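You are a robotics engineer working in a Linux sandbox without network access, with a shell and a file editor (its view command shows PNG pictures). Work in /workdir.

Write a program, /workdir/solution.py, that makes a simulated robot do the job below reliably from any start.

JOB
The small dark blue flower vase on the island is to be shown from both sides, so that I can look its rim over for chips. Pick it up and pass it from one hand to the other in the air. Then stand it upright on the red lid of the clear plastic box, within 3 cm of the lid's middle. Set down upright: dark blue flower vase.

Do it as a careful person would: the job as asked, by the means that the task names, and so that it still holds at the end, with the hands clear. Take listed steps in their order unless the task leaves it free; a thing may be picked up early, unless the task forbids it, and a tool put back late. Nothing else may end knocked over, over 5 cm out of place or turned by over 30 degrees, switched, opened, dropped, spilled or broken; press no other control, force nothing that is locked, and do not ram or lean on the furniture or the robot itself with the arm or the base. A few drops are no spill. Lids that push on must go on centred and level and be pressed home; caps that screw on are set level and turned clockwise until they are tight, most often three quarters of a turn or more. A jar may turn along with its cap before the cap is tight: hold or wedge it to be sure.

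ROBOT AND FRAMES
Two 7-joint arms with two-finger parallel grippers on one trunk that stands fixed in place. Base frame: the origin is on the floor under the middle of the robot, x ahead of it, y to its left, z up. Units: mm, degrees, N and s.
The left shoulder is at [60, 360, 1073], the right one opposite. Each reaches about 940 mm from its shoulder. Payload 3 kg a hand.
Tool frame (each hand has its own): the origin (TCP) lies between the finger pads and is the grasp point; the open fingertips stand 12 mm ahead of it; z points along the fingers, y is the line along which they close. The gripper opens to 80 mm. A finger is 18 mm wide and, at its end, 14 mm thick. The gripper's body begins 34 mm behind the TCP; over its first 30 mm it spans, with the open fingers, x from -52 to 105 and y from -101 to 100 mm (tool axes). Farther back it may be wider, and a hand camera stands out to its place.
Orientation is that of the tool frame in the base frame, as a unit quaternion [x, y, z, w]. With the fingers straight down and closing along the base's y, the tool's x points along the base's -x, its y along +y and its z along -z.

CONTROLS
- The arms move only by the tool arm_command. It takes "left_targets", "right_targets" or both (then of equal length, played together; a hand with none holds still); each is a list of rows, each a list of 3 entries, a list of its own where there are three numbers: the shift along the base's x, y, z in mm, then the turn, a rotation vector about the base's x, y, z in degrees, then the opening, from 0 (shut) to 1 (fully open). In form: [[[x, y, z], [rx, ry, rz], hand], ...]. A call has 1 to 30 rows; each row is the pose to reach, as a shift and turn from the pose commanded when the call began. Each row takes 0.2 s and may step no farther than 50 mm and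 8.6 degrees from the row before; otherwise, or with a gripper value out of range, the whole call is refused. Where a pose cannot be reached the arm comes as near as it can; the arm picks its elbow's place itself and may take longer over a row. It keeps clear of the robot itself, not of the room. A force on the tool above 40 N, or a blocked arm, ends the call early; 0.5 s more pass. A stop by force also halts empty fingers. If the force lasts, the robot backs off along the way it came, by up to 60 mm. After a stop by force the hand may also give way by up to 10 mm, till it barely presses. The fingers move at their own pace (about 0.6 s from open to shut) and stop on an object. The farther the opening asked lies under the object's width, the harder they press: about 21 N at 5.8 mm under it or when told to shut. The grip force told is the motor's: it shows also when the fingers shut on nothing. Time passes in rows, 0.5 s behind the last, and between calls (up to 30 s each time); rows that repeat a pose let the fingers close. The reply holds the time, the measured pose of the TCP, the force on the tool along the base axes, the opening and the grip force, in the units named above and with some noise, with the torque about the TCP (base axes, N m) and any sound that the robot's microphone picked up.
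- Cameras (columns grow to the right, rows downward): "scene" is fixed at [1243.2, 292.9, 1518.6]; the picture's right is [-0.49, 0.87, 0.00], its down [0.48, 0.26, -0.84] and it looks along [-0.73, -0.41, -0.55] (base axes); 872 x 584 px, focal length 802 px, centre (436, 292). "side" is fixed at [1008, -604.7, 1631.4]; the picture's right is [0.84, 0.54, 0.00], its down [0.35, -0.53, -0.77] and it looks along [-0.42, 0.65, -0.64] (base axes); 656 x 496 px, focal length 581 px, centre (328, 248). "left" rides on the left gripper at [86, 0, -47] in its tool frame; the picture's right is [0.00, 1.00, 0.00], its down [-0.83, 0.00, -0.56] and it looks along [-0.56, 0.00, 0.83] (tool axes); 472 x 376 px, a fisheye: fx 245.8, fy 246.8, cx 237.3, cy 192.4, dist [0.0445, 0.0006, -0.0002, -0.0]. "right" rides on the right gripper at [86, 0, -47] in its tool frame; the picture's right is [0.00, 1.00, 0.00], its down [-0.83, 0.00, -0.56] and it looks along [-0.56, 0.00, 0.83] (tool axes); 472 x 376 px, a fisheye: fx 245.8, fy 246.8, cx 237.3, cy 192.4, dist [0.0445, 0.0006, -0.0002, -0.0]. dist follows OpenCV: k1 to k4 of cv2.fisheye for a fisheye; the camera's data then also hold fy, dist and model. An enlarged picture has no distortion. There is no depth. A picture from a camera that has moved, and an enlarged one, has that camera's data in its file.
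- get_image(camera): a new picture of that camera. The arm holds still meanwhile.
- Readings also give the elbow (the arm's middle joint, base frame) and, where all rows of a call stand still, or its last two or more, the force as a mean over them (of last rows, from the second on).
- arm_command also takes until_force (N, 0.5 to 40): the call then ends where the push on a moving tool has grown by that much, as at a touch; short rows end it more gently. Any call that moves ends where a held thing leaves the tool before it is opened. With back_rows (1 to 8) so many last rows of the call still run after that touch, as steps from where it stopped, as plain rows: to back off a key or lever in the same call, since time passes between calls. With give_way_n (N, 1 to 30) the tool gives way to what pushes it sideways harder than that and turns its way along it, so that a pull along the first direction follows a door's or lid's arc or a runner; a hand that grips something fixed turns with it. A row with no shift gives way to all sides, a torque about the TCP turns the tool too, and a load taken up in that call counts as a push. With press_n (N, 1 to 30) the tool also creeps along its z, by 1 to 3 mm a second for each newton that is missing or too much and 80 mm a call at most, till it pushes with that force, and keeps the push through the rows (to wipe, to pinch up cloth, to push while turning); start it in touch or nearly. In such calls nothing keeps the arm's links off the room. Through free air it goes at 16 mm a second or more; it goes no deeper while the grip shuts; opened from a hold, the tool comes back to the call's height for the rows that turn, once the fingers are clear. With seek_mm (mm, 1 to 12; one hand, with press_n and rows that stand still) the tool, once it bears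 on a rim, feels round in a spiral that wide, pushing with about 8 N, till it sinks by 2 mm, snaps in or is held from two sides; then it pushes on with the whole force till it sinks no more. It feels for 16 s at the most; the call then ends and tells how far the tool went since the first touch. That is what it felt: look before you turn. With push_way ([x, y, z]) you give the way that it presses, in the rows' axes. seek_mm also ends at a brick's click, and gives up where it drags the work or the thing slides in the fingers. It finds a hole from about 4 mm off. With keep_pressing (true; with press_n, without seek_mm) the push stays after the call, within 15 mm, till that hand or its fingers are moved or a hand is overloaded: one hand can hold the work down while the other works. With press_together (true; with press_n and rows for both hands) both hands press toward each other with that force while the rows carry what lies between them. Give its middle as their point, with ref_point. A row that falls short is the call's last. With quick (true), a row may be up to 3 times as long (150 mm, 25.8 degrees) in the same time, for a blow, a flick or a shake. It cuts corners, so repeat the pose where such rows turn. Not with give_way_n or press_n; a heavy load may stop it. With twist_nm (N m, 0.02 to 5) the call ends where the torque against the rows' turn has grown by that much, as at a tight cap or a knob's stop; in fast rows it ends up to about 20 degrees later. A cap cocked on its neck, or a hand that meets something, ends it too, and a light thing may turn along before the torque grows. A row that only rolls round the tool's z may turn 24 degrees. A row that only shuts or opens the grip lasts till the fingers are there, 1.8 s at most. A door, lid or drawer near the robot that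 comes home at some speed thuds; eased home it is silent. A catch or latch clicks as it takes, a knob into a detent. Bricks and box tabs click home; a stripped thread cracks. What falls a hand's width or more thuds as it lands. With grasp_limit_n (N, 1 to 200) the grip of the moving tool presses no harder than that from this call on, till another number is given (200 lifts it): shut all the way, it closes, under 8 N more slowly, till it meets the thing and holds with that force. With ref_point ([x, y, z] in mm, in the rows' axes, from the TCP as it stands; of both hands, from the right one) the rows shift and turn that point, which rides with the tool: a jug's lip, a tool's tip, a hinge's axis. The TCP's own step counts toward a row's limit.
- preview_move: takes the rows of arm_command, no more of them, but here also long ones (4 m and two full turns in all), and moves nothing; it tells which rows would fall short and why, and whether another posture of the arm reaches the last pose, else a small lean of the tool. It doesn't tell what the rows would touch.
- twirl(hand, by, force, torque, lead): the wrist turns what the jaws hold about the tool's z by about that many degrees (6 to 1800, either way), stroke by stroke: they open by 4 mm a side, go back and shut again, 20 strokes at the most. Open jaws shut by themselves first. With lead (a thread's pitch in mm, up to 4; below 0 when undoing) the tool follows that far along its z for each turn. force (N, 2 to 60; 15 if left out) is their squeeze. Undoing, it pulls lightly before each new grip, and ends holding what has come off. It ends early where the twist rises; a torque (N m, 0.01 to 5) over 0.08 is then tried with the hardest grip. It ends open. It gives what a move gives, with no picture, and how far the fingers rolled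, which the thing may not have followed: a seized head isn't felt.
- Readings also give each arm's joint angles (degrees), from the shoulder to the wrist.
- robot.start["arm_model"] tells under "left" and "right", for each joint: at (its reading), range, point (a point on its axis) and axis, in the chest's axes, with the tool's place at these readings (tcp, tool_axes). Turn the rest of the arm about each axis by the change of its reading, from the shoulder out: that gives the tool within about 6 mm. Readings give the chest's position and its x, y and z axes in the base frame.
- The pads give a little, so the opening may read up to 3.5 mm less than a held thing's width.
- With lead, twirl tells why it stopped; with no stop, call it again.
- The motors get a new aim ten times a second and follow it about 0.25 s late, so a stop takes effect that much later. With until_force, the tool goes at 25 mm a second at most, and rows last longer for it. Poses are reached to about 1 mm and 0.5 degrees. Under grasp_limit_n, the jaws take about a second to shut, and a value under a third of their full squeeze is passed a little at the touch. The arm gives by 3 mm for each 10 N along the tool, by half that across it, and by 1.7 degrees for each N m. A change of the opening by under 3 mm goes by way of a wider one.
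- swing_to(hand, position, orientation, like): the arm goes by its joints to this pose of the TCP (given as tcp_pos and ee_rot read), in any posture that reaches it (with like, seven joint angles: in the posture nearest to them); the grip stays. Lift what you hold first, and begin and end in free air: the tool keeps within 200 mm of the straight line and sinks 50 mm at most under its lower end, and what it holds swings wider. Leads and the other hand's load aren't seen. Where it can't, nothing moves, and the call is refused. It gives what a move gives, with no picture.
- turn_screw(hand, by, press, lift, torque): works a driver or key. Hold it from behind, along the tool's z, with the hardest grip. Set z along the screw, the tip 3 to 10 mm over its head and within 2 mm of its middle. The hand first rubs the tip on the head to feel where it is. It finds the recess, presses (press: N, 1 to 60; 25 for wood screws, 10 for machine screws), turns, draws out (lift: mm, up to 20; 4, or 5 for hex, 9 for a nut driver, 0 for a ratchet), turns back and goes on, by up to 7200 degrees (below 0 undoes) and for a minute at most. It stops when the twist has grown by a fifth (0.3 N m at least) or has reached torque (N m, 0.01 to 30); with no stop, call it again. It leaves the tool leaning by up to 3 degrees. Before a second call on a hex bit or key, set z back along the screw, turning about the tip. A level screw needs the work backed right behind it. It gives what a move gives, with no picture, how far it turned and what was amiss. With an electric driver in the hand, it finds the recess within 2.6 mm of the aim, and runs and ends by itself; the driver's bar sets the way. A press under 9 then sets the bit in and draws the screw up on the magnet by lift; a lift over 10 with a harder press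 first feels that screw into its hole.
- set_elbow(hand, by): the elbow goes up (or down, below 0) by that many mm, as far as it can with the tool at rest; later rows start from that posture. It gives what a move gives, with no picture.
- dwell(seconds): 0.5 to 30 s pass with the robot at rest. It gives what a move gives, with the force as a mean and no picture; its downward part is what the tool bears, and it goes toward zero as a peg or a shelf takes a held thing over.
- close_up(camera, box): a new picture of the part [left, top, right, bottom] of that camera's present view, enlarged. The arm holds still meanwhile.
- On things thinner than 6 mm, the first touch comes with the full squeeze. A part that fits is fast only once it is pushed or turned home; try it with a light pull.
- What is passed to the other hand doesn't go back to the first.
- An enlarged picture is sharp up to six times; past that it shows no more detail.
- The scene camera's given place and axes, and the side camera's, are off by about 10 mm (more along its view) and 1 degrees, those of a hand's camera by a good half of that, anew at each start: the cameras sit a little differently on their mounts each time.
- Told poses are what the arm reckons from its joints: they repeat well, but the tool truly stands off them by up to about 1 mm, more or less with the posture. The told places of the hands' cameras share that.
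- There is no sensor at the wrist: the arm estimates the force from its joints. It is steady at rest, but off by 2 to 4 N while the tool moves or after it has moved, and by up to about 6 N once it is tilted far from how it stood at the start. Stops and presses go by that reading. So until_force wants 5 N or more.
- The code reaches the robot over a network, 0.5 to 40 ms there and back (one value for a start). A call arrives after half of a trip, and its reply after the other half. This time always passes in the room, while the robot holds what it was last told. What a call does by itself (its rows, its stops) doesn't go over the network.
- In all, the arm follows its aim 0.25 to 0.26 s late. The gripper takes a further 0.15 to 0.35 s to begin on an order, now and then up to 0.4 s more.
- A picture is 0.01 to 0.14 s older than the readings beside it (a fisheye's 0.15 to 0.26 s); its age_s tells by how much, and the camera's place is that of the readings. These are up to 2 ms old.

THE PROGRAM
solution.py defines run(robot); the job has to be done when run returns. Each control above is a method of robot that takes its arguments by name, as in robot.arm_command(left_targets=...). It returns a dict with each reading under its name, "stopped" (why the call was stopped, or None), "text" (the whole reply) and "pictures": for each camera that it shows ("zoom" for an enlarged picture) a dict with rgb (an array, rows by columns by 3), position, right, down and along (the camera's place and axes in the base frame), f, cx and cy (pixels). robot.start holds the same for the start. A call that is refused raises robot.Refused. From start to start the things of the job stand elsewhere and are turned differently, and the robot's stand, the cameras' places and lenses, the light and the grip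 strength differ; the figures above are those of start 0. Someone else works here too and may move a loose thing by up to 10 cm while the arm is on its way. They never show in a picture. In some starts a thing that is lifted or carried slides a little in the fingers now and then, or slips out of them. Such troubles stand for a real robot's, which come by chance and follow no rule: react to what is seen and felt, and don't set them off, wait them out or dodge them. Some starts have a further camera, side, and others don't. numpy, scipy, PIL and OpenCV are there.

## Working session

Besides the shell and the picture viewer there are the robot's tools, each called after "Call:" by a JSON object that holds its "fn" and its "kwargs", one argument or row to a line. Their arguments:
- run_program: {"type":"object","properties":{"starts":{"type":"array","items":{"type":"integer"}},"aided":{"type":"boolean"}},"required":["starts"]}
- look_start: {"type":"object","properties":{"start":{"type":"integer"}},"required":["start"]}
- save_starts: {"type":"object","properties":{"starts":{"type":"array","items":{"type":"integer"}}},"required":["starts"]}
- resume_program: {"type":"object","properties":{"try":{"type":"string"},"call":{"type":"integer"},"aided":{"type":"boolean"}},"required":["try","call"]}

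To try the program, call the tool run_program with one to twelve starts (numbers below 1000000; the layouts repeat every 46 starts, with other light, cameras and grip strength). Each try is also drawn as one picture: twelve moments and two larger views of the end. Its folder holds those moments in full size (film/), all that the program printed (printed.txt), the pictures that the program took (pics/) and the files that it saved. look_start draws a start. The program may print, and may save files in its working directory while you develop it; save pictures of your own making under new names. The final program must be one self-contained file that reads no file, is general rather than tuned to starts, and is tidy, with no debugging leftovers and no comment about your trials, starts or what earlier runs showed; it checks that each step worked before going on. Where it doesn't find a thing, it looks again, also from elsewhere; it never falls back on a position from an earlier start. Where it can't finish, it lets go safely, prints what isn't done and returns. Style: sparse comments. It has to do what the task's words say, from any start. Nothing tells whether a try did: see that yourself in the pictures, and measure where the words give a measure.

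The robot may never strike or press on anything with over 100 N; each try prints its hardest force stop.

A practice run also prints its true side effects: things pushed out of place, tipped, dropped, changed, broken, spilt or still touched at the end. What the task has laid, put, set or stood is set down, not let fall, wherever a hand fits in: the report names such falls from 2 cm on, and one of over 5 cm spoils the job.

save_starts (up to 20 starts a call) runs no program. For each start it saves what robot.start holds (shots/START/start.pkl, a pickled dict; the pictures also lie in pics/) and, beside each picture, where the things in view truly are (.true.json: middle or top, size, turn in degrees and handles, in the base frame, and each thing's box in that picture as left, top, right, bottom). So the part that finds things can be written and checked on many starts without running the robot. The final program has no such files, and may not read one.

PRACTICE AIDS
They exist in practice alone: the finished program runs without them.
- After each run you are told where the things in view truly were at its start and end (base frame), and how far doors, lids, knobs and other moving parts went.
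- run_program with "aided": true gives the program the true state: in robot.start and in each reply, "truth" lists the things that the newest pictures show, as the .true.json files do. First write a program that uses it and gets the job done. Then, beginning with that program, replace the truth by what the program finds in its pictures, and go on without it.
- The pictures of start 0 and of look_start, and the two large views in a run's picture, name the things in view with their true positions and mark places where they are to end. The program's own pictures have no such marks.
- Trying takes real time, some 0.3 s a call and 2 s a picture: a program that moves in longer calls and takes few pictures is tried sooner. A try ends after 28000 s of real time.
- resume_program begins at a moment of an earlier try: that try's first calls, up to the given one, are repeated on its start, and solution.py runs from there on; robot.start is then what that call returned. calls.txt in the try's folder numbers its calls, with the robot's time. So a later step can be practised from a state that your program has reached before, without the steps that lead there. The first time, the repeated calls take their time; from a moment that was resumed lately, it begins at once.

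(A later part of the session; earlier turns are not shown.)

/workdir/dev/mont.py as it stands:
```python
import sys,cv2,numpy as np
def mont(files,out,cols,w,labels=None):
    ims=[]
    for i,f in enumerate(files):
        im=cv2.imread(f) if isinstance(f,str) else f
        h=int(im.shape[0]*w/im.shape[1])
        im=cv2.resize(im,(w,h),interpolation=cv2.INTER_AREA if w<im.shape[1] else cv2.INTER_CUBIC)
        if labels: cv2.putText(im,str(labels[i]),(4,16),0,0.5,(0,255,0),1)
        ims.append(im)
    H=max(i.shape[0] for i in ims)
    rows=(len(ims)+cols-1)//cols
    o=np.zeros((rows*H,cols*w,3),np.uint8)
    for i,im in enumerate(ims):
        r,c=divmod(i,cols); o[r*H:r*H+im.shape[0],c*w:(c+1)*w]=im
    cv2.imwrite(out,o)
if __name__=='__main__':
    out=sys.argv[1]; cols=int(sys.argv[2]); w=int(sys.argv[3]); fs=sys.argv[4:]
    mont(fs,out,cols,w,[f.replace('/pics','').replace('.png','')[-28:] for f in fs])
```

View /workdir/dev/m1.png

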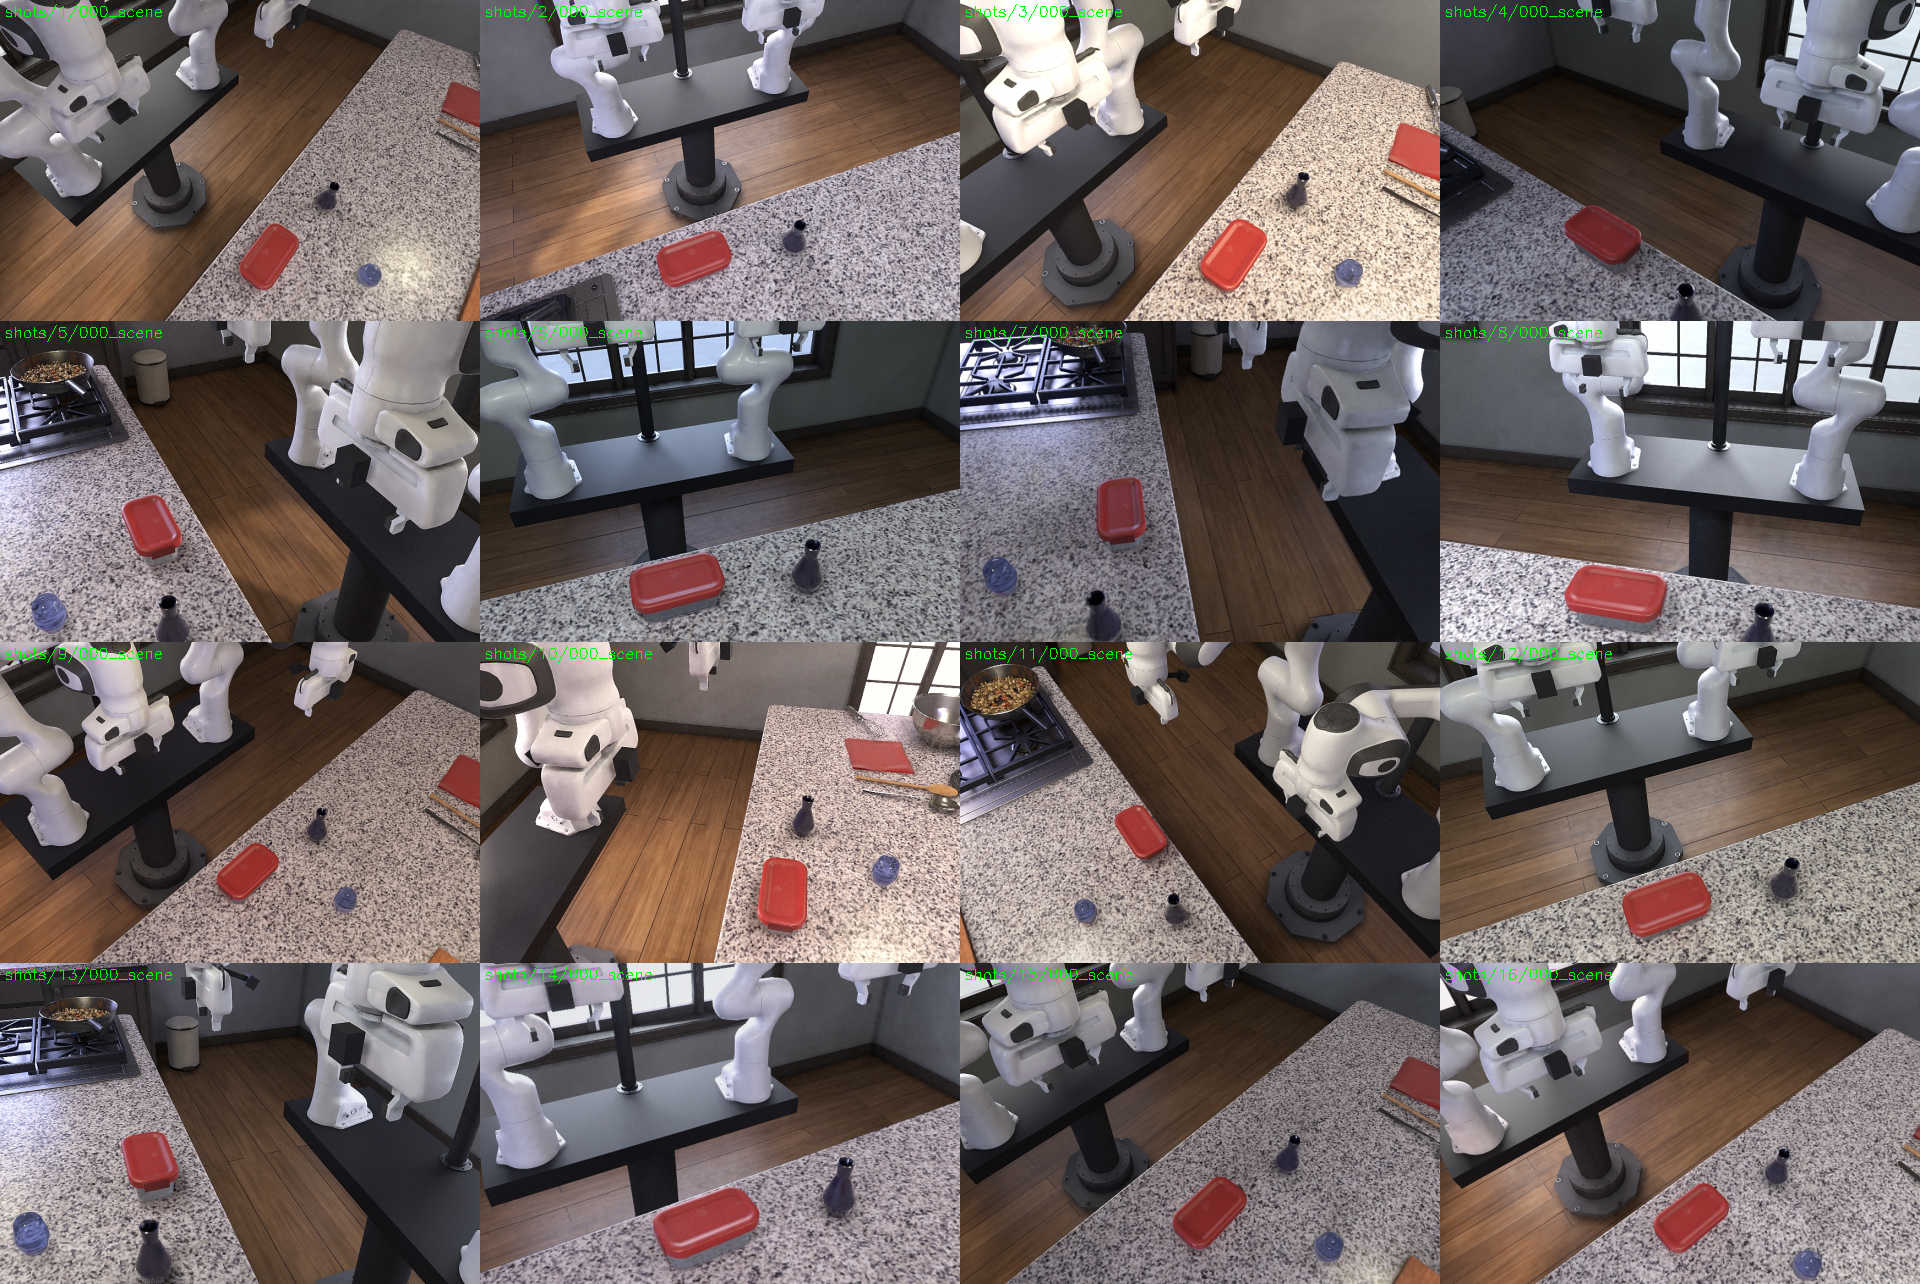

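View /workdir/dev/m2.png

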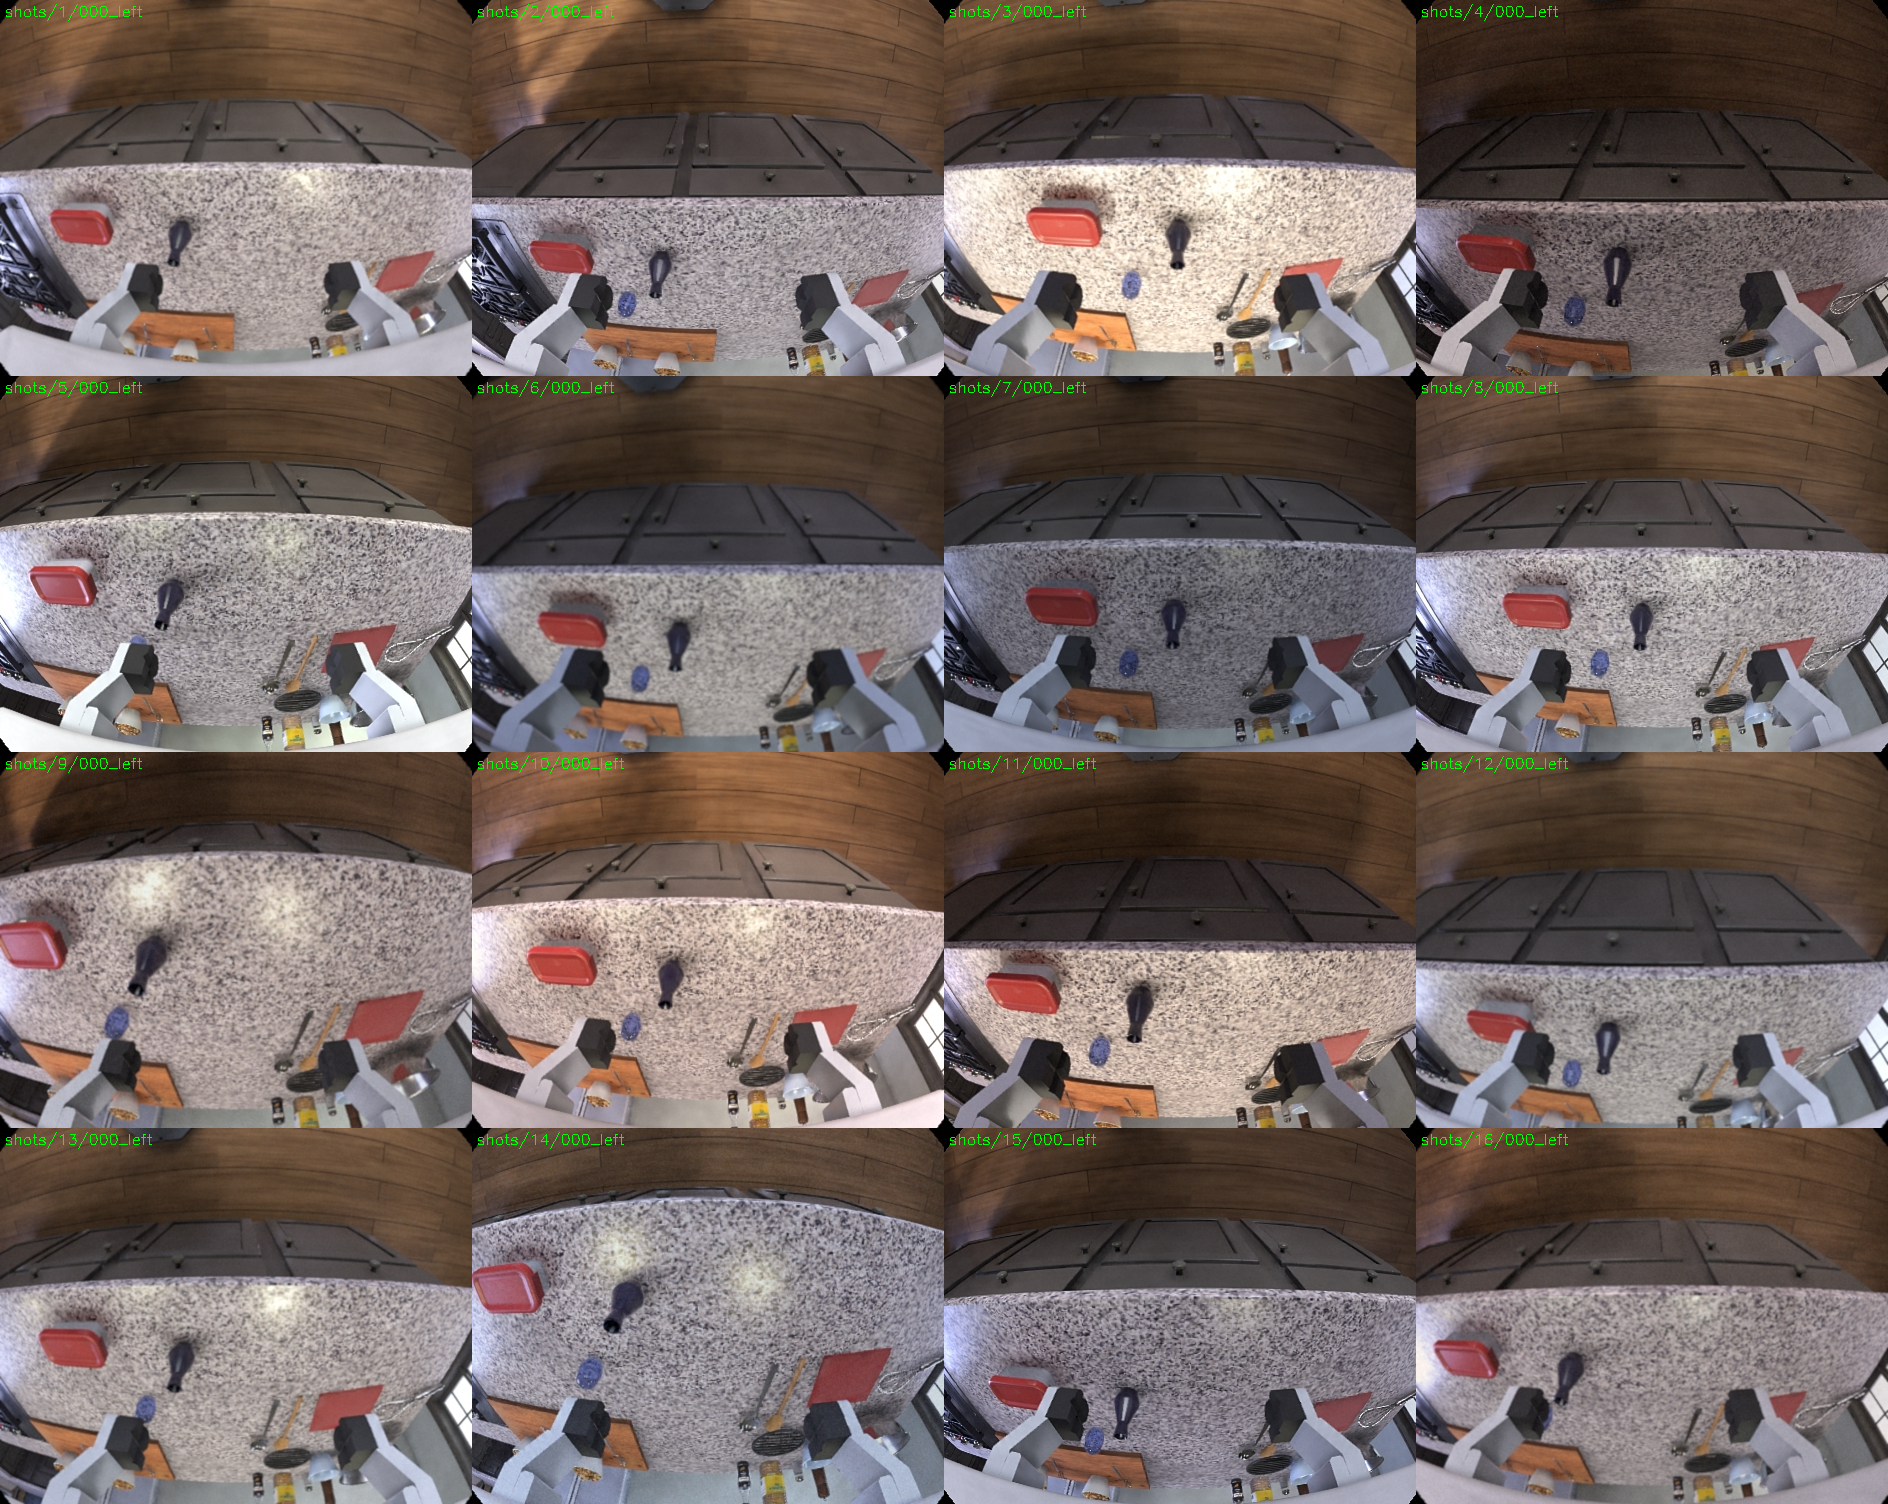

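```bash
cd /workdir; cat > solution.py <<'E'
import numpy as np, cv2, pickle
def proj(p,X):
    d=np.array(X,float)-p['position']
    x,y,z=d@p['right'],d@p['down'],d@p['along']
    if p.get('model')=='fisheye':
        r=np.hypot(x,y); th=np.arctan2(r,z); k=p['dist']
        td=th*(1+k[0]*th**2+k[1]*th**4+k[2]*th**6+k[3]*th**8)
        return p['cx']+p['f']*td*x/r,p['cy']+p['fy']*td*y/r
    return p['cx']+p['f']*x/z,p['cy']+p['f']*y/z
def run(robot):
    s=robot.start
    print(s['truth'])
    v=[t for t in s['truth'] if 'vase' in t['name']][0]['centre'] if isinstance(s['truth'],list) else None
    for c in ['scene','side','left','right']:
        p=s['pictures'][c]
        u,w=proj(p,v); d=np.linalg.norm(np.array(v)-p['position']); h=p['f']*90/d
        H,W=p['rgb'].shape[:2]
        box=[int(max(0,u-h)),int(max(0,w-h)),int(min(W,u+h)),int(min(H,w+h))]
        r=robot.close_up(camera=c,box=box)
        print(c,box,r['text'],{k:(x if k!='rgb' else x.shape) for k,x in r['pictures']['zoom'].items()})
    for c in ['scene','side']:
      for hand in ['left','right']:
        p=s['pictures'][c]
        t=np.array(s[hand+'_tcp_pos'])+[0,0,50]
        u,w=proj(p,t); d=np.linalg.norm(t-p['position']); h=p['f']*150/d
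        H,W=p['rgb'].shape[:2]
        box=[int(max(0,u-h)),int(max(0,w-h)),int(min(W,u+h)),int(min(H,w+h))]
        try: r=robot.close_up(camera=c,box=box)
        except robot.Refused as e: print(e)
    r=robot.arm_command(left_targets=[[[10,0,0],[0,0,0],1]])
    print(r.keys(), r['text'], list(r['pictures']))
    r=robot.preview_move(left_targets=[[[300,0,-200],[0,-45,0],1]])
    print(r)
E
```

```text
(no output)
```

Call:
{"fn": "run_program", "kwargs": {
  "starts": [14],
  "aided": true
}}

```text
start 14: the program ran to its end; ended at 1 s after 10 calls; force stops 0; side effects: none; picture: runs/003_start14/film.png
truly, at the start (base frame, mm): dark blue bud vase middle [760.0, 125.0, 972.0], turned -90.0 degrees; lid middle [720.0, -125.0, 973.0], turned -90.0 degrees; food box middle [720.0, -125.0, 944.0], turned -90.0 degrees
truly, at the end (base frame, mm): dark blue bud vase middle [760.0, 125.0, 972.0], turned -90.0 degrees; lid middle [720.0, -125.0, 973.0], turned -90.0 degrees; food box middle [720.0, -125.0, 944.0], turned -90.0 degrees
f': 2644.9, 'cx': 329.9, 'cy': -466.7, 'age_s': 0.113, 'rgb': (496, 656, 3)}
left [101, 127, 204, 231] 3.94 times; it has an f, cx and cy of its own {'position': array([ 552.7,  267.8, 1317.3]), 'right': array([1.8e-03, 1.0e+00, 2.0e-04]), 'down': array([ 0.8276, -0.0016,  0.5613]), 'along': array([ 5.613e-01, -8.000e-04, -8.276e-01]), 'f': 969.0, 'cx': 603.9, 'cy': 296.1, 'age_s': 0.241, 'rgb': (472, 472, 3)}
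right [370, 208, 442, 279] 3.77 times; it has an f, cx and cy of its own {'position': array([ 399.4, -256.6, 1296.9]), 'right': array([ 0.0011,  1.    , -0.0015]), 'down': array([ 8.285e-01, -1.000e-04,  5.601e-01]), 'along': array([ 0.5601, -0.0018, -0.8285]), 'f': 926.2, 'cx': -547.4, 'cy': -10.8, 'age_s': 0.206, 'rgb': (472, 472, 3)}
dict_keys(['stopped', 'text', 't', 'left_tcp_pos', 'left_ee_rot', 'left_contact_force', 'left_wrist_torque', 'left_grip_width', 'left_grasp_force', 'left_joint angles', 'left_elbow', 'right_tcp_pos', 'right_ee_rot', 'right_contact_force', 'right_wrist_torque', 'right_grip_width', 'right_grasp_force', 'right_joint angles', 'right_elbow', "left joints allow a turn about the tool's z of", 'chest position', 'chest axes', 'truth', 'pictures']) t: 1.1
left_tcp_pos: [648.5, 268.9, 1269.7]
left_ee_rot: [0.0, 1.0, 0.0, 0.0]
left_contact_force: [-0.4, -1.0, 1.3]
left_wrist_torque: [-0.05, -0.11, -0.08]
left_grip_width: 80.1
left_grasp_force: 0.1
left_joint angles: [5.9, 8.6, 3.3, 78.2, -0.5, 93.2, 9.1]
left_elbow: [187.1, 342.1, 1373.1]
right_tcp_pos: [485.3, -256.3, 1249.5]
right_ee_rot: [0.0, 1.0, -0.001, -0.001]
right_contact_force: [1.0, 1.0, -0.6]
right_wrist_torque: [-0.07, 0.16, -0.06]
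right_grip_width: 80.1
right_grasp_force: 0.1
right_joint angles: [7.0, -21.4, 5.4, 114.8, 1.9, 86.7, 11.9]
right_elbow: [20.0, -356.9, 1397.1]
left joints allow a turn about the tool's z of: [220.0, -110.0]
chest position: [-0.3, -0.0, 1073.1]
chest axes: [[1.0, 0.0, 0.0001], [0.0, 1.0, 0.0], [-0.0001, 0.0, 1.0]] []
{'stopped': None, 'text': 'every row is in reach', 'every row is in reach': '', 'truth': [{'name': 'dark blue bud vase', 'centre': [760.0, 125.0, 972.0], 'size': [60.0, 58.0, 115.0], 'yaw': -90.0, 'tilt': 0, 'foot_top_z': [914.0, 1029.0]}, {'name': 'lid', 'centre': [720.0, -125.0, 973.0], 'size': [170.0, 98.0, 17.0], 'yaw': -90.0, 'tilt': 0, 'foot_top_z': [965.0, 982.0]}, {'name': 'food box', 'centre': [720.0, -125.0, 944.0], 'size': [162.0, 90.0, 61.0], 'yaw': -90.0, 'tilt': 0, 'foot_top_z': [914.0, 975.0]}], 'pictures': {}}
```

```bash
cd /workdir; ls runs runs/003_start14 runs/003_start14/pics; cat runs/003_start14/calls.txt; python3 dev/mont.py dev/m1.png 3 600 runs/003_start14/pics/*zoom*.png
```

```text
runs:
003_start14

runs/003_start14:
calls.txt
film
film.png
pics
printed.txt
solution.py

runs/003_start14/pics:
000_left.json
000_left.png
000_right.json
000_right.png
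000_scene.json
000_scene.png
000_side.json
000_side.png
001_zoom.json
001_zoom.png
002_zoom.json
002_zoom.png
003_zoom.json
003_zoom.png
004_zoom.json
004_zoom.png
005_zoom.json
005_zoom.png
006_zoom.json
006_zoom.png
007_zoom.json
007_zoom.png
008_zoom.json
008_zoom.png
1 0.1 s close_up
2 0.1 s close_up
3 0.2 s close_up
4 0.2 s close_up
5 0.2 s close_up
6 0.3 s close_up
7 0.3 s close_up
8 0.3 s close_up
9 1.1 s arm_command
10 1.1 s preview_move
```

View /workdir/dev/m1.png

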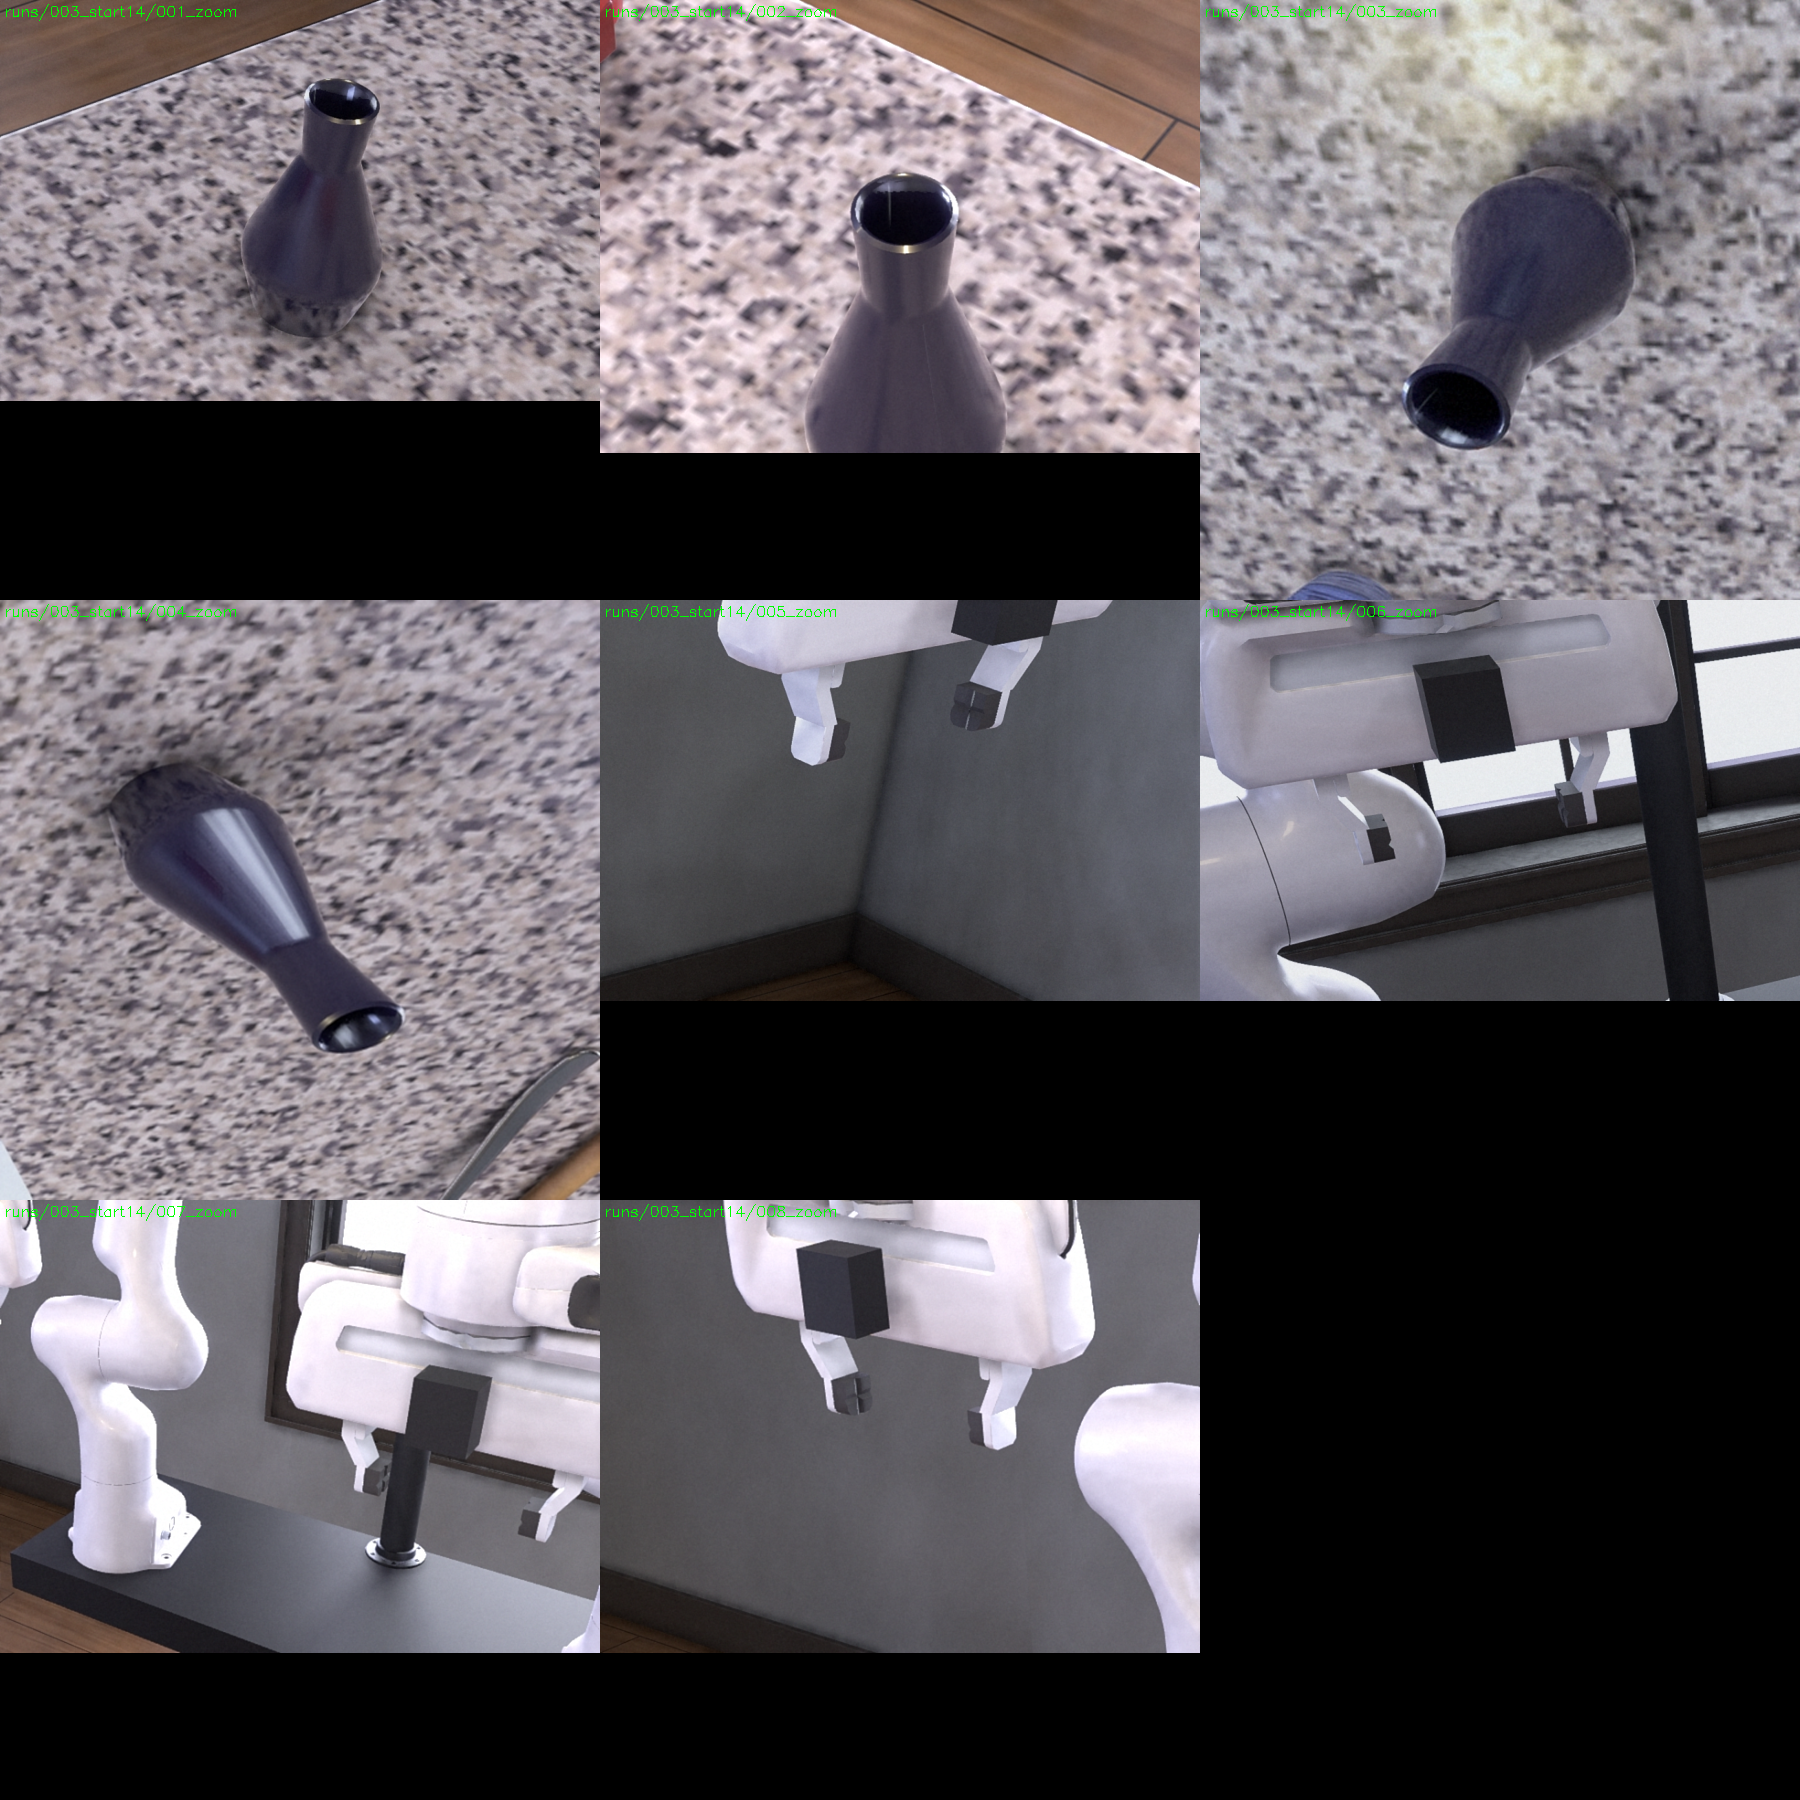

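```bash
cd /workdir; cat > dev/cam.py <<'E'
import json,cv2,numpy as np
def load(f):
    p=json.load(open(f.replace('.png','.json')))
    for k in ['position','right','down','along']: p[k]=np.array(p[k],float)
    p['rgb']=cv2.imread(f)[:,:,::-1].copy()
    return p
def proj(p,X):
    d=np.array(X,float)-p['position']
    x,y,z=d@p['right'],d@p['down'],d@p['along']
    if p.get('model')=='fisheye':
        r=np.hypot(x,y); th=np.arctan2(r,z); k=p['dist']
        td=th*(1+k[0]*th**2+k[1]*th**4+k[2]*th**6+k[3]*th**8)
        return np.stack([p['cx']+p['f']*td*x/r,p['cy']+p['fy']*td*y/r],-1)
    return np.stack([p['cx']+p['f']*x/z,p['cy']+p['f']*y/z],-1)
E
cat > dev/prof.py <<'E'
import sys; sys.path.insert(0,'dev')
from cam import *
from mont import mont
prof=[(0,20),(33,30),(88,12),(115,15)]
a=np.linspace(0,2*np.pi,60)
outs=[]
for n,rim in [(1,(341.5,102)),(3,(256,407)),(4,(358.5,429)),(2,(305,212))]:
    p=load(f'runs/003_start14/pics/00{n}_zoom.png')
    sc=p['rgb'].shape[1]/600
    off=np.array(rim)*sc-proj(p,[760,125,1029])
    K=2
    im=cv2.resize(p['rgb'][:,:,::-1],None,fx=K,fy=K,interpolation=cv2.INTER_CUBIC)
    im=(255*(im/255.)**0.7).astype(np.uint8)
    for z,r in prof:
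        P=np.stack([760+r*np.cos(a),125+r*np.sin(a),914+z+0*a],-1)
        for u in (proj(p,P)+off)*K: cv2.circle(im,(int(u[0]),int(u[1])),1,(0,255,0),-1)
    c=((proj(p,[760,125,972])+off)*K).astype(int)
    im=cv2.copyMakeBorder(im,500,500,500,500,0)
    outs.append(im[c[1]+500-450:c[1]+500+450,c[0]+500-400:c[0]+500+400])
mont(outs,'dev/m1.png',2,800)
E
python3 dev/prof.py
```

```text
(no output)
```

View /workdir/dev/m1.png

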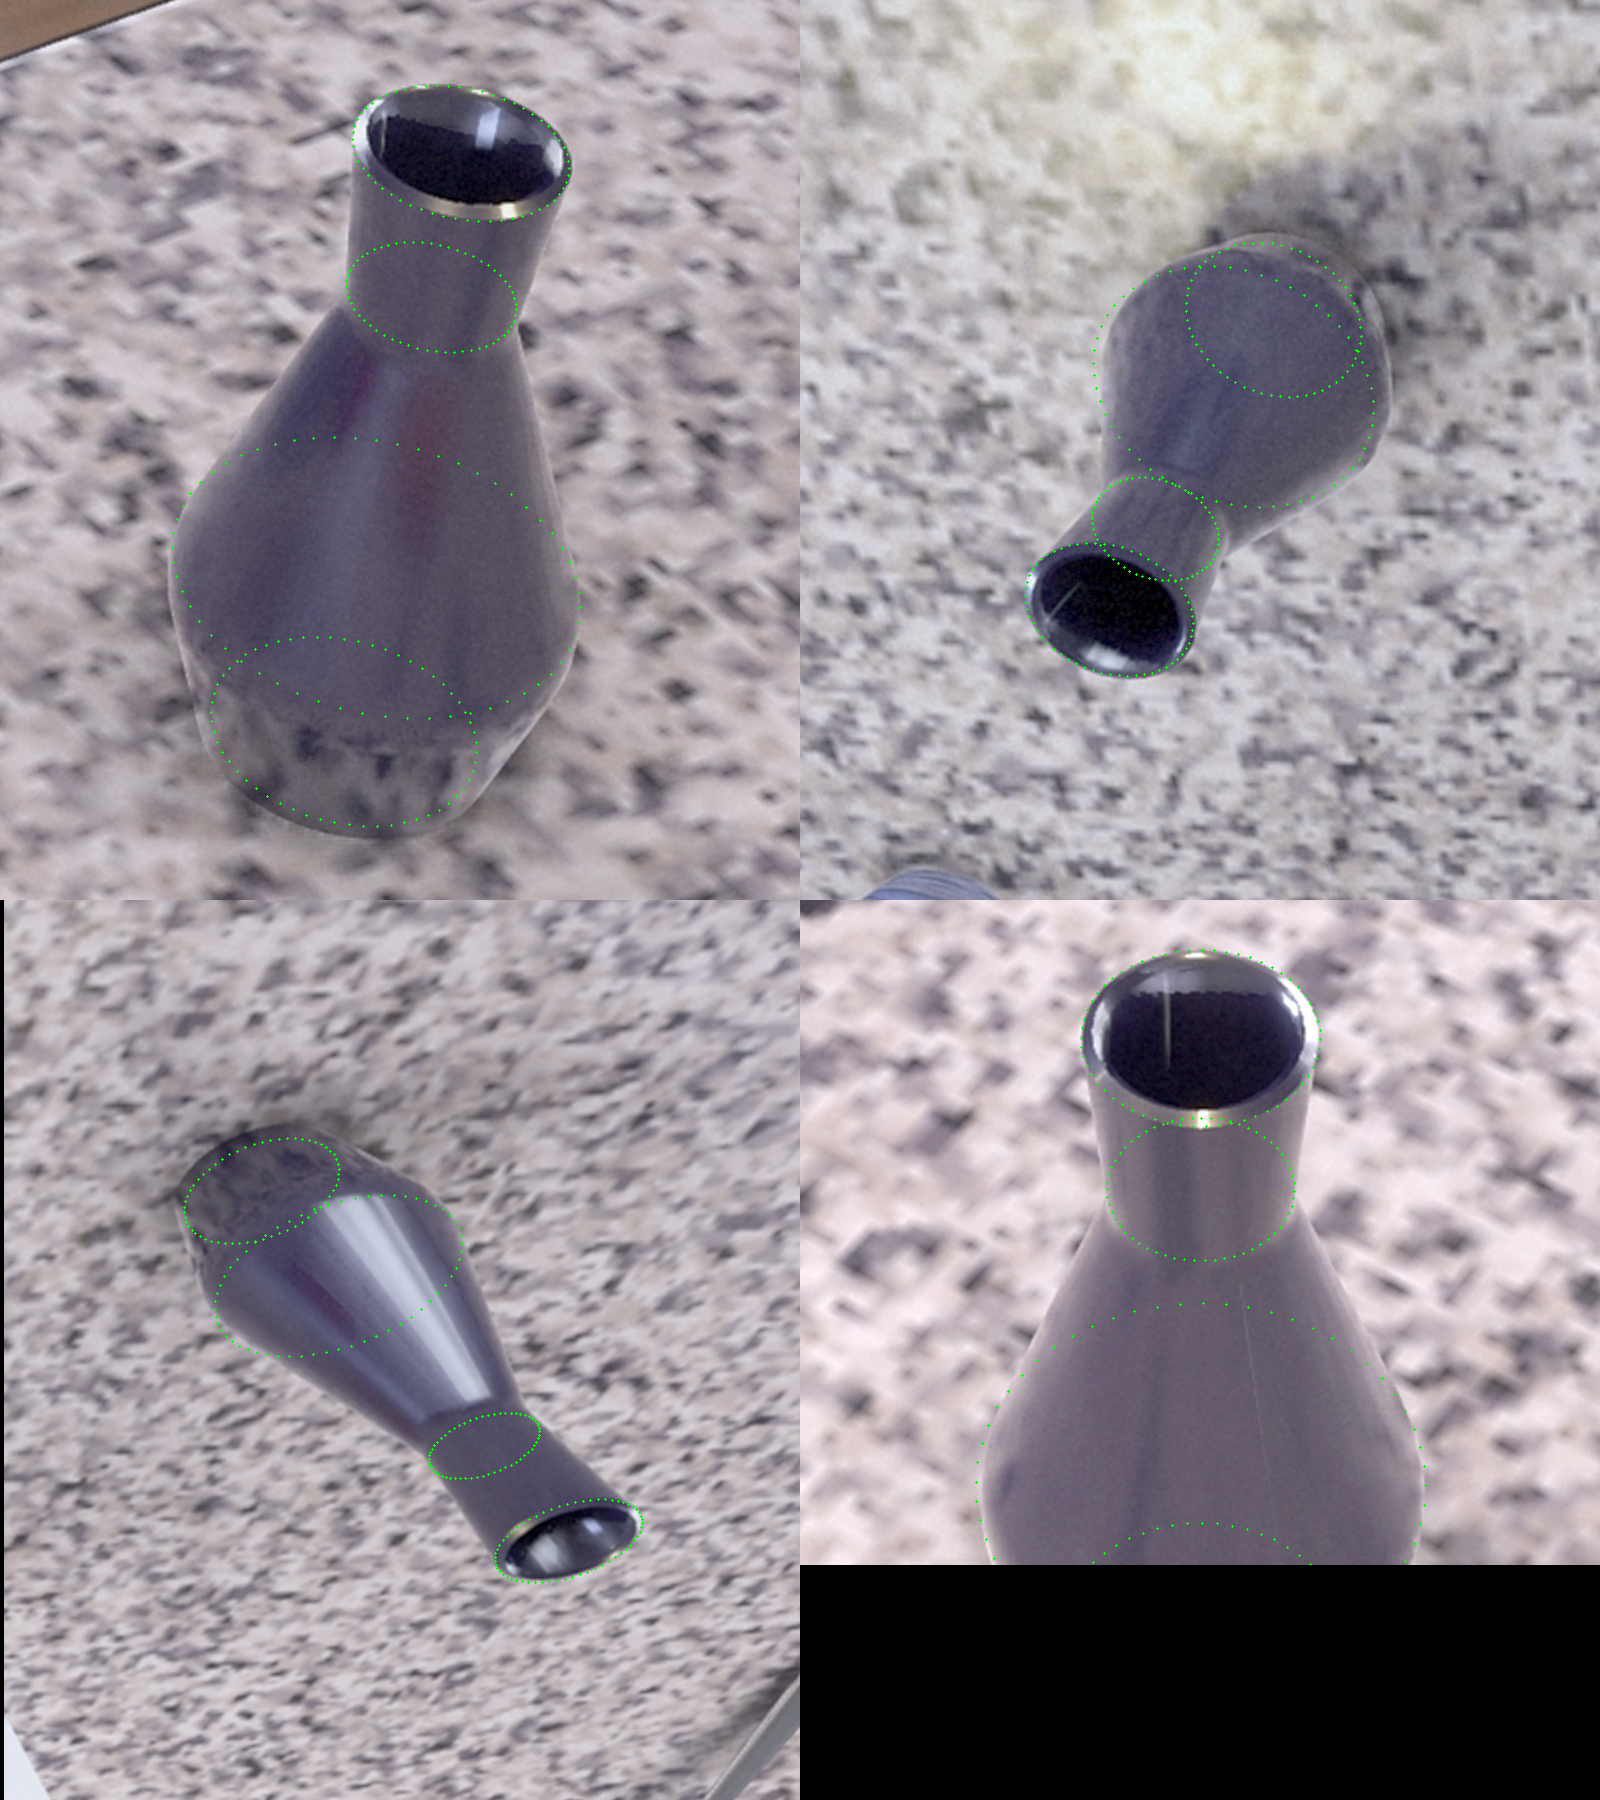

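```bash
cd /workdir; cat > dev/kin.py <<'E'
import pickle,numpy as np
from scipy.spatial.transform import Rotation as Rot
def rod(a,t):
    K=np.array([[0,-a[2],a[1]],[a[2],0,-a[0]],[-a[1],a[0],0]])
    return np.eye(3)+np.sin(t)*K+(1-np.cos(t))*K@K
class Arm:
    def __init__(s,start,hand):
        m=start['arm_model'][hand]
        C=np.array(start['chest axes']).T; o=np.array(start['chest position'])
        s.at=np.array(m['at']); s.rng=np.array(m['range'])
        s.pt=np.array(m['point'])@C.T+o; s.ax=np.array(m['axis'])@C.T
        s.ax/=np.linalg.norm(s.ax,axis=1)[:,None]
        s.tcp=C@m['tcp']+o; s.R=C@np.array(m['tool_axes']).T
    def fk(s,q):
        R=np.eye(3); t=np.zeros(3); P=[];A=[]
        for i in range(7):
            P.append(R@s.pt[i]+t); A.append(R@s.ax[i])
            Q=rod(s.ax[i],np.radians(q[i]-s.at[i]))
            t=t+R@(s.pt[i]-Q@s.pt[i]); R=R@Q
        return R@s.tcp+t,R@s.R,np.array(P),np.array(A)
    def ik(s,p,R,q,n=60,pull=None):
        q=np.array(q,float)
        for i in range(n):
            p0,R0,P,A=s.fk(q)
            e=np.r_[(p-p0)/300,Rot.from_matrix(R@R0.T).as_rotvec()]
            J=np.vstack([np.cross(A,p0-P).T/300,A.T])
            Ji=J.T@np.linalg.inv(J@J.T+1e-3*np.eye(6))
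            d=Ji@e
            if i<n-12:
                u=(q-s.rng.mean(1))/(np.ptp(s.rng,axis=1)/2)
                d+=(np.eye(7)-Ji@J)@(-0.3*u**5)
            d*=min(1,0.3/np.abs(d).max())
            q=np.clip(q+np.degrees(d),s.rng[:,0]+2,s.rng[:,1]-2)
        return q,np.linalg.norm(e)*300
def tool(az,t,up):
    a,t=np.radians([az,t])
    z=np.array([np.cos(a)*np.cos(t),np.sin(a)*np.cos(t),-np.sin(t)])
    y=np.array([-np.sin(a),np.cos(a),0])*(-1 if up else 1)
    return np.stack([np.cross(y,z),y,z],1)
if __name__=='__main__':
    st=pickle.load(open('shots/0/start.pkl','rb'))
    L,Rr=Arm(st,'left'),Arm(st,'right')
    rs=np.random.RandomState(0)
    def best(arm,p,R):
        out=[]
        for k in range(10):
            q0=arm.at+rs.randn(7)*[20,15,20,15,70,30,70]*(k>0); q0=np.clip(q0,arm.rng[:,0],arm.rng[:,1])
            q,e=arm.ik(np.array(p,float),R,q0)
            if e<1:
                P=arm.fk(q)[2]
                if P[3][2]>1100: out.append((np.minimum(q-arm.rng[:,0],arm.rng[:,1]-q).min(),q,P))
        if not out: return 'none'
        m,q,P=max(out,key=lambda x:x[0])
        return f'm{m:.0f} {np.round(q).astype(int)} elbow {P[3].round()} wrist {P[4].round()}'
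    for p in [(717,50),(810,300),(921,150)]:
        for az in [0,-20,-40,-60,-80]:
            print('pick',p,az,best(L,[*p,1014],tool(az,32,False)))
    for x in [680,750,820]:
      for y in [0,100]:
        print('hoL',x,y,best(L,[x,y,1090],tool(-82,32,False)))
        print('hoR',x,y,best(Rr,[x,y,1055],tool(82,5,True)))
    for p in [(677,-200),(770,-272),(770,53),(881,-100)]:
        for az in [0,20,40,60,80]:
            print('place',p,az,best(Rr,[*p,1050],tool(az,5,True)))
E
python3 dev/kin.py
```

```text
pick (717, 50) 0 m23 [-99 -44 120 116   5 -10  41] elbow [ 170.  124. 1270.] wrist [ 506.  108. 1068.]
pick (717, 50) -20 m39 [ 82  45 -59 103 125  13 -87] elbow [ 166.  118. 1265.] wrist [ 520.   28. 1120.]
pick (717, 50) -40 m48 [  43   25  -17  104  115   15 -116] elbow [ 225.  237. 1326.] wrist [ 548.   89. 1157.]
pick (717, 50) -60 m62 [  18   23    5  106   90   29 -114] elbow [ 249.  289. 1330.] wrist [ 569.  146. 1153.]
pick (717, 50) -80 m72 [  17   27    0   99   75   51 -114] elbow [ 269.  296. 1316.] wrist [ 610.  191. 1153.]
pick (810, 300) 0 m43 [ 54  45 -52  97 120  10 -86] elbow [ 266.  189. 1261.] wrist [ 631.  212. 1118.]
pick (810, 300) -20 m50 [  40   34  -39  100  114   24 -105] elbow [ 268.  253. 1301.] wrist [ 627.  276. 1143.]
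pick (810, 300) -40 m67 [   8   28   -7  100   90   34 -110] elbow [ 279.  340. 1315.] wrist [ 635.  339. 1149.]
pick (810, 300) -60 m67 [  -4   32    0   93   73   52 -111] elbow [ 296.  375. 1298.] wrist [ 659.  397. 1150.]
pick (810, 300) -80 m58 [  -8   41    1   77   61   73 -113] elbow [ 327.  396. 1258.] wrist [ 703.  441. 1152.]
pick (921, 150) 0 m43 [ 12  52  -2  65 -60  10  67] elbow [ 355.  300. 1200.] wrist [ 727.  231. 1094.]
pick (921, 150) -20 m38 [-11  61  34  65 -62   6  31] elbow [ 372.  375. 1169.] wrist [ 734.  266. 1059.]
pick (921, 150) -40 m47 [ 13  52   1  63  67  24 -80] elbow [ 353.  291. 1201.] wrist [ 725.  201. 1111.]
pick (921, 150) -60 m40 [  5  59   6  51  59  46 -86] elbow [ 371.  322. 1167.] wrist [ 756.  261. 1119.]
pick (921, 150) -80 none
hoL 680 0 m73 [  53   23  -36  101   83   60 -107] elbow [ 211.  242. 1338.] wrist [ 574.  149. 1222.]
hoR 680 0 m69 [ -7  29  29 105  95  58  46] elbow [ 278. -345. 1316.] wrist [ 590. -190. 1134.]
hoL 680 100 m67 [  39   16  -29  107   76   64 -112] elbow [ 209.  293. 1356.] wrist [ 577.  245. 1227.]
hoR 680 100 m64 [  7  34  26  95 100  50  47] elbow [ 294. -297. 1292.] wrist [ 589.  -90. 1133.]
hoL 750 0 m68 [ 16  31   5  84  65  53 -99] elbow [ 283.  290. 1301.] wrist [ 641.  154. 1212.]
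hoR 750 0 m63 [13 36  4 89 98 66 54] elbow [ 306. -297. 1278.] wrist [ 652. -190. 1125.]
hoL 750 100 m73 [   9   26    2   91   66   61 -105] elbow [ 271.  323. 1320.] wrist [ 643.  250. 1219.]
hoR 750 100 m55 [16 44 13 78 97 54 56] elbow [ 321. -267. 1246.] wrist [ 650.  -90. 1122.]
hoL 820 0 m52 [ 16  47   1  60  61  60 -91] elbow [ 335.  277. 1230.] wrist [ 709.  161. 1201.]
hoR 820 0 m49 [11 50  6 67 92 65 63] elbow [ 349. -295. 1212.] wrist [ 714. -190. 1113.]
hoL 820 100 m58 [  8  41   2  69  62  65 -98] elbow [ 326.  320. 1259.] wrist [ 710.  255. 1210.]
hoR 820 100 m39 [18 60  9 50 89 57 69] elbow [ 355. -249. 1159.] wrist [ 710.  -90. 1104.]
place (677, -200) 0 m10 [  22    6   -4  131 -154   45  -17] elbow [ 171. -322. 1378.] wrist [ 478. -225. 1152.]
place (677, -200) 20 none
place (677, -200) 40 m28 [-30  10  39 129 136  47  23] elbow [ 188. -374. 1373.] wrist [ 502. -302. 1149.]
place (677, -200) 60 m49 [-27  14  30 125 108  60  37] elbow [ 211. -389. 1361.] wrist [ 531. -347. 1138.]
place (677, -200) 80 m60 [ -7  21   5 114  90  80  46] elbow [ 248. -378. 1339.] wrist [ 580. -387. 1129.]
place (770, -272) 0 none
place (770, -272) 20 m8 [ -8  19  14 114 156  38  13] elbow [ 238. -365. 1347.] wrist [ 576. -321. 1153.]
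place (770, -272) 40 m42 [-24  22  26 112 122  46  32] elbow [ 248. -403. 1337.] wrist [ 587. -365. 1142.]
place (770, -272) 60 m66 [-20  27  17 105  98  63  46] elbow [ 270. -411. 1318.] wrist [ 614. -414. 1129.]
place (770, -272) 80 m63 [-6 36 -4 90 88 88 54] elbow [ 312. -393. 1279.] wrist [ 665. -458. 1120.]
place (770, 53) 0 m46 [  50   39  -21   86 -118   36  -39] elbow [ 247. -181. 1272.] wrist [ 570.   -2. 1137.]
place (770, 53) 20 m7 [  36   36   -7   86 -157   27  -16] elbow [ 268. -219. 1282.] wrist [ 591.  -37. 1152.]
place (770, 53) 40 m6 [ 27  35   3  86 158  28  17] elbow [ 281. -242. 1283.] wrist [ 601.  -55. 1152.]
place (770, 53) 60 m53 [ -4  45  42  85 111  27  33] elbow [ 329. -324. 1254.] wrist [ 629.  -96. 1142.]
place (770, 53) 80 m56 [13 43 12 79 97 57 55] elbow [ 325. -284. 1248.] wrist [ 664. -133. 1118.]
place (881, -100) 0 m31 [  38   48  -29   71 -133   20  -22] elbow [ 308. -219. 1233.] wrist [ 682. -133. 1149.]
place (881, -100) 20 none
place (881, -100) 40 m46 [-12  53  45  71 116  17  25] elbow [ 354. -364. 1215.] wrist [ 704. -199. 1147.]
place (881, -100) 60 m50 [-2 49 20 70 95 45 56] elbow [ 351. -340. 1219.] wrist [ 717. -238. 1117.]
place (881, -100) 80 m36 [ 1 63 11 48 82 70 71] elbow [ 377. -338. 1147.] wrist [ 764. -286. 1096.]
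```

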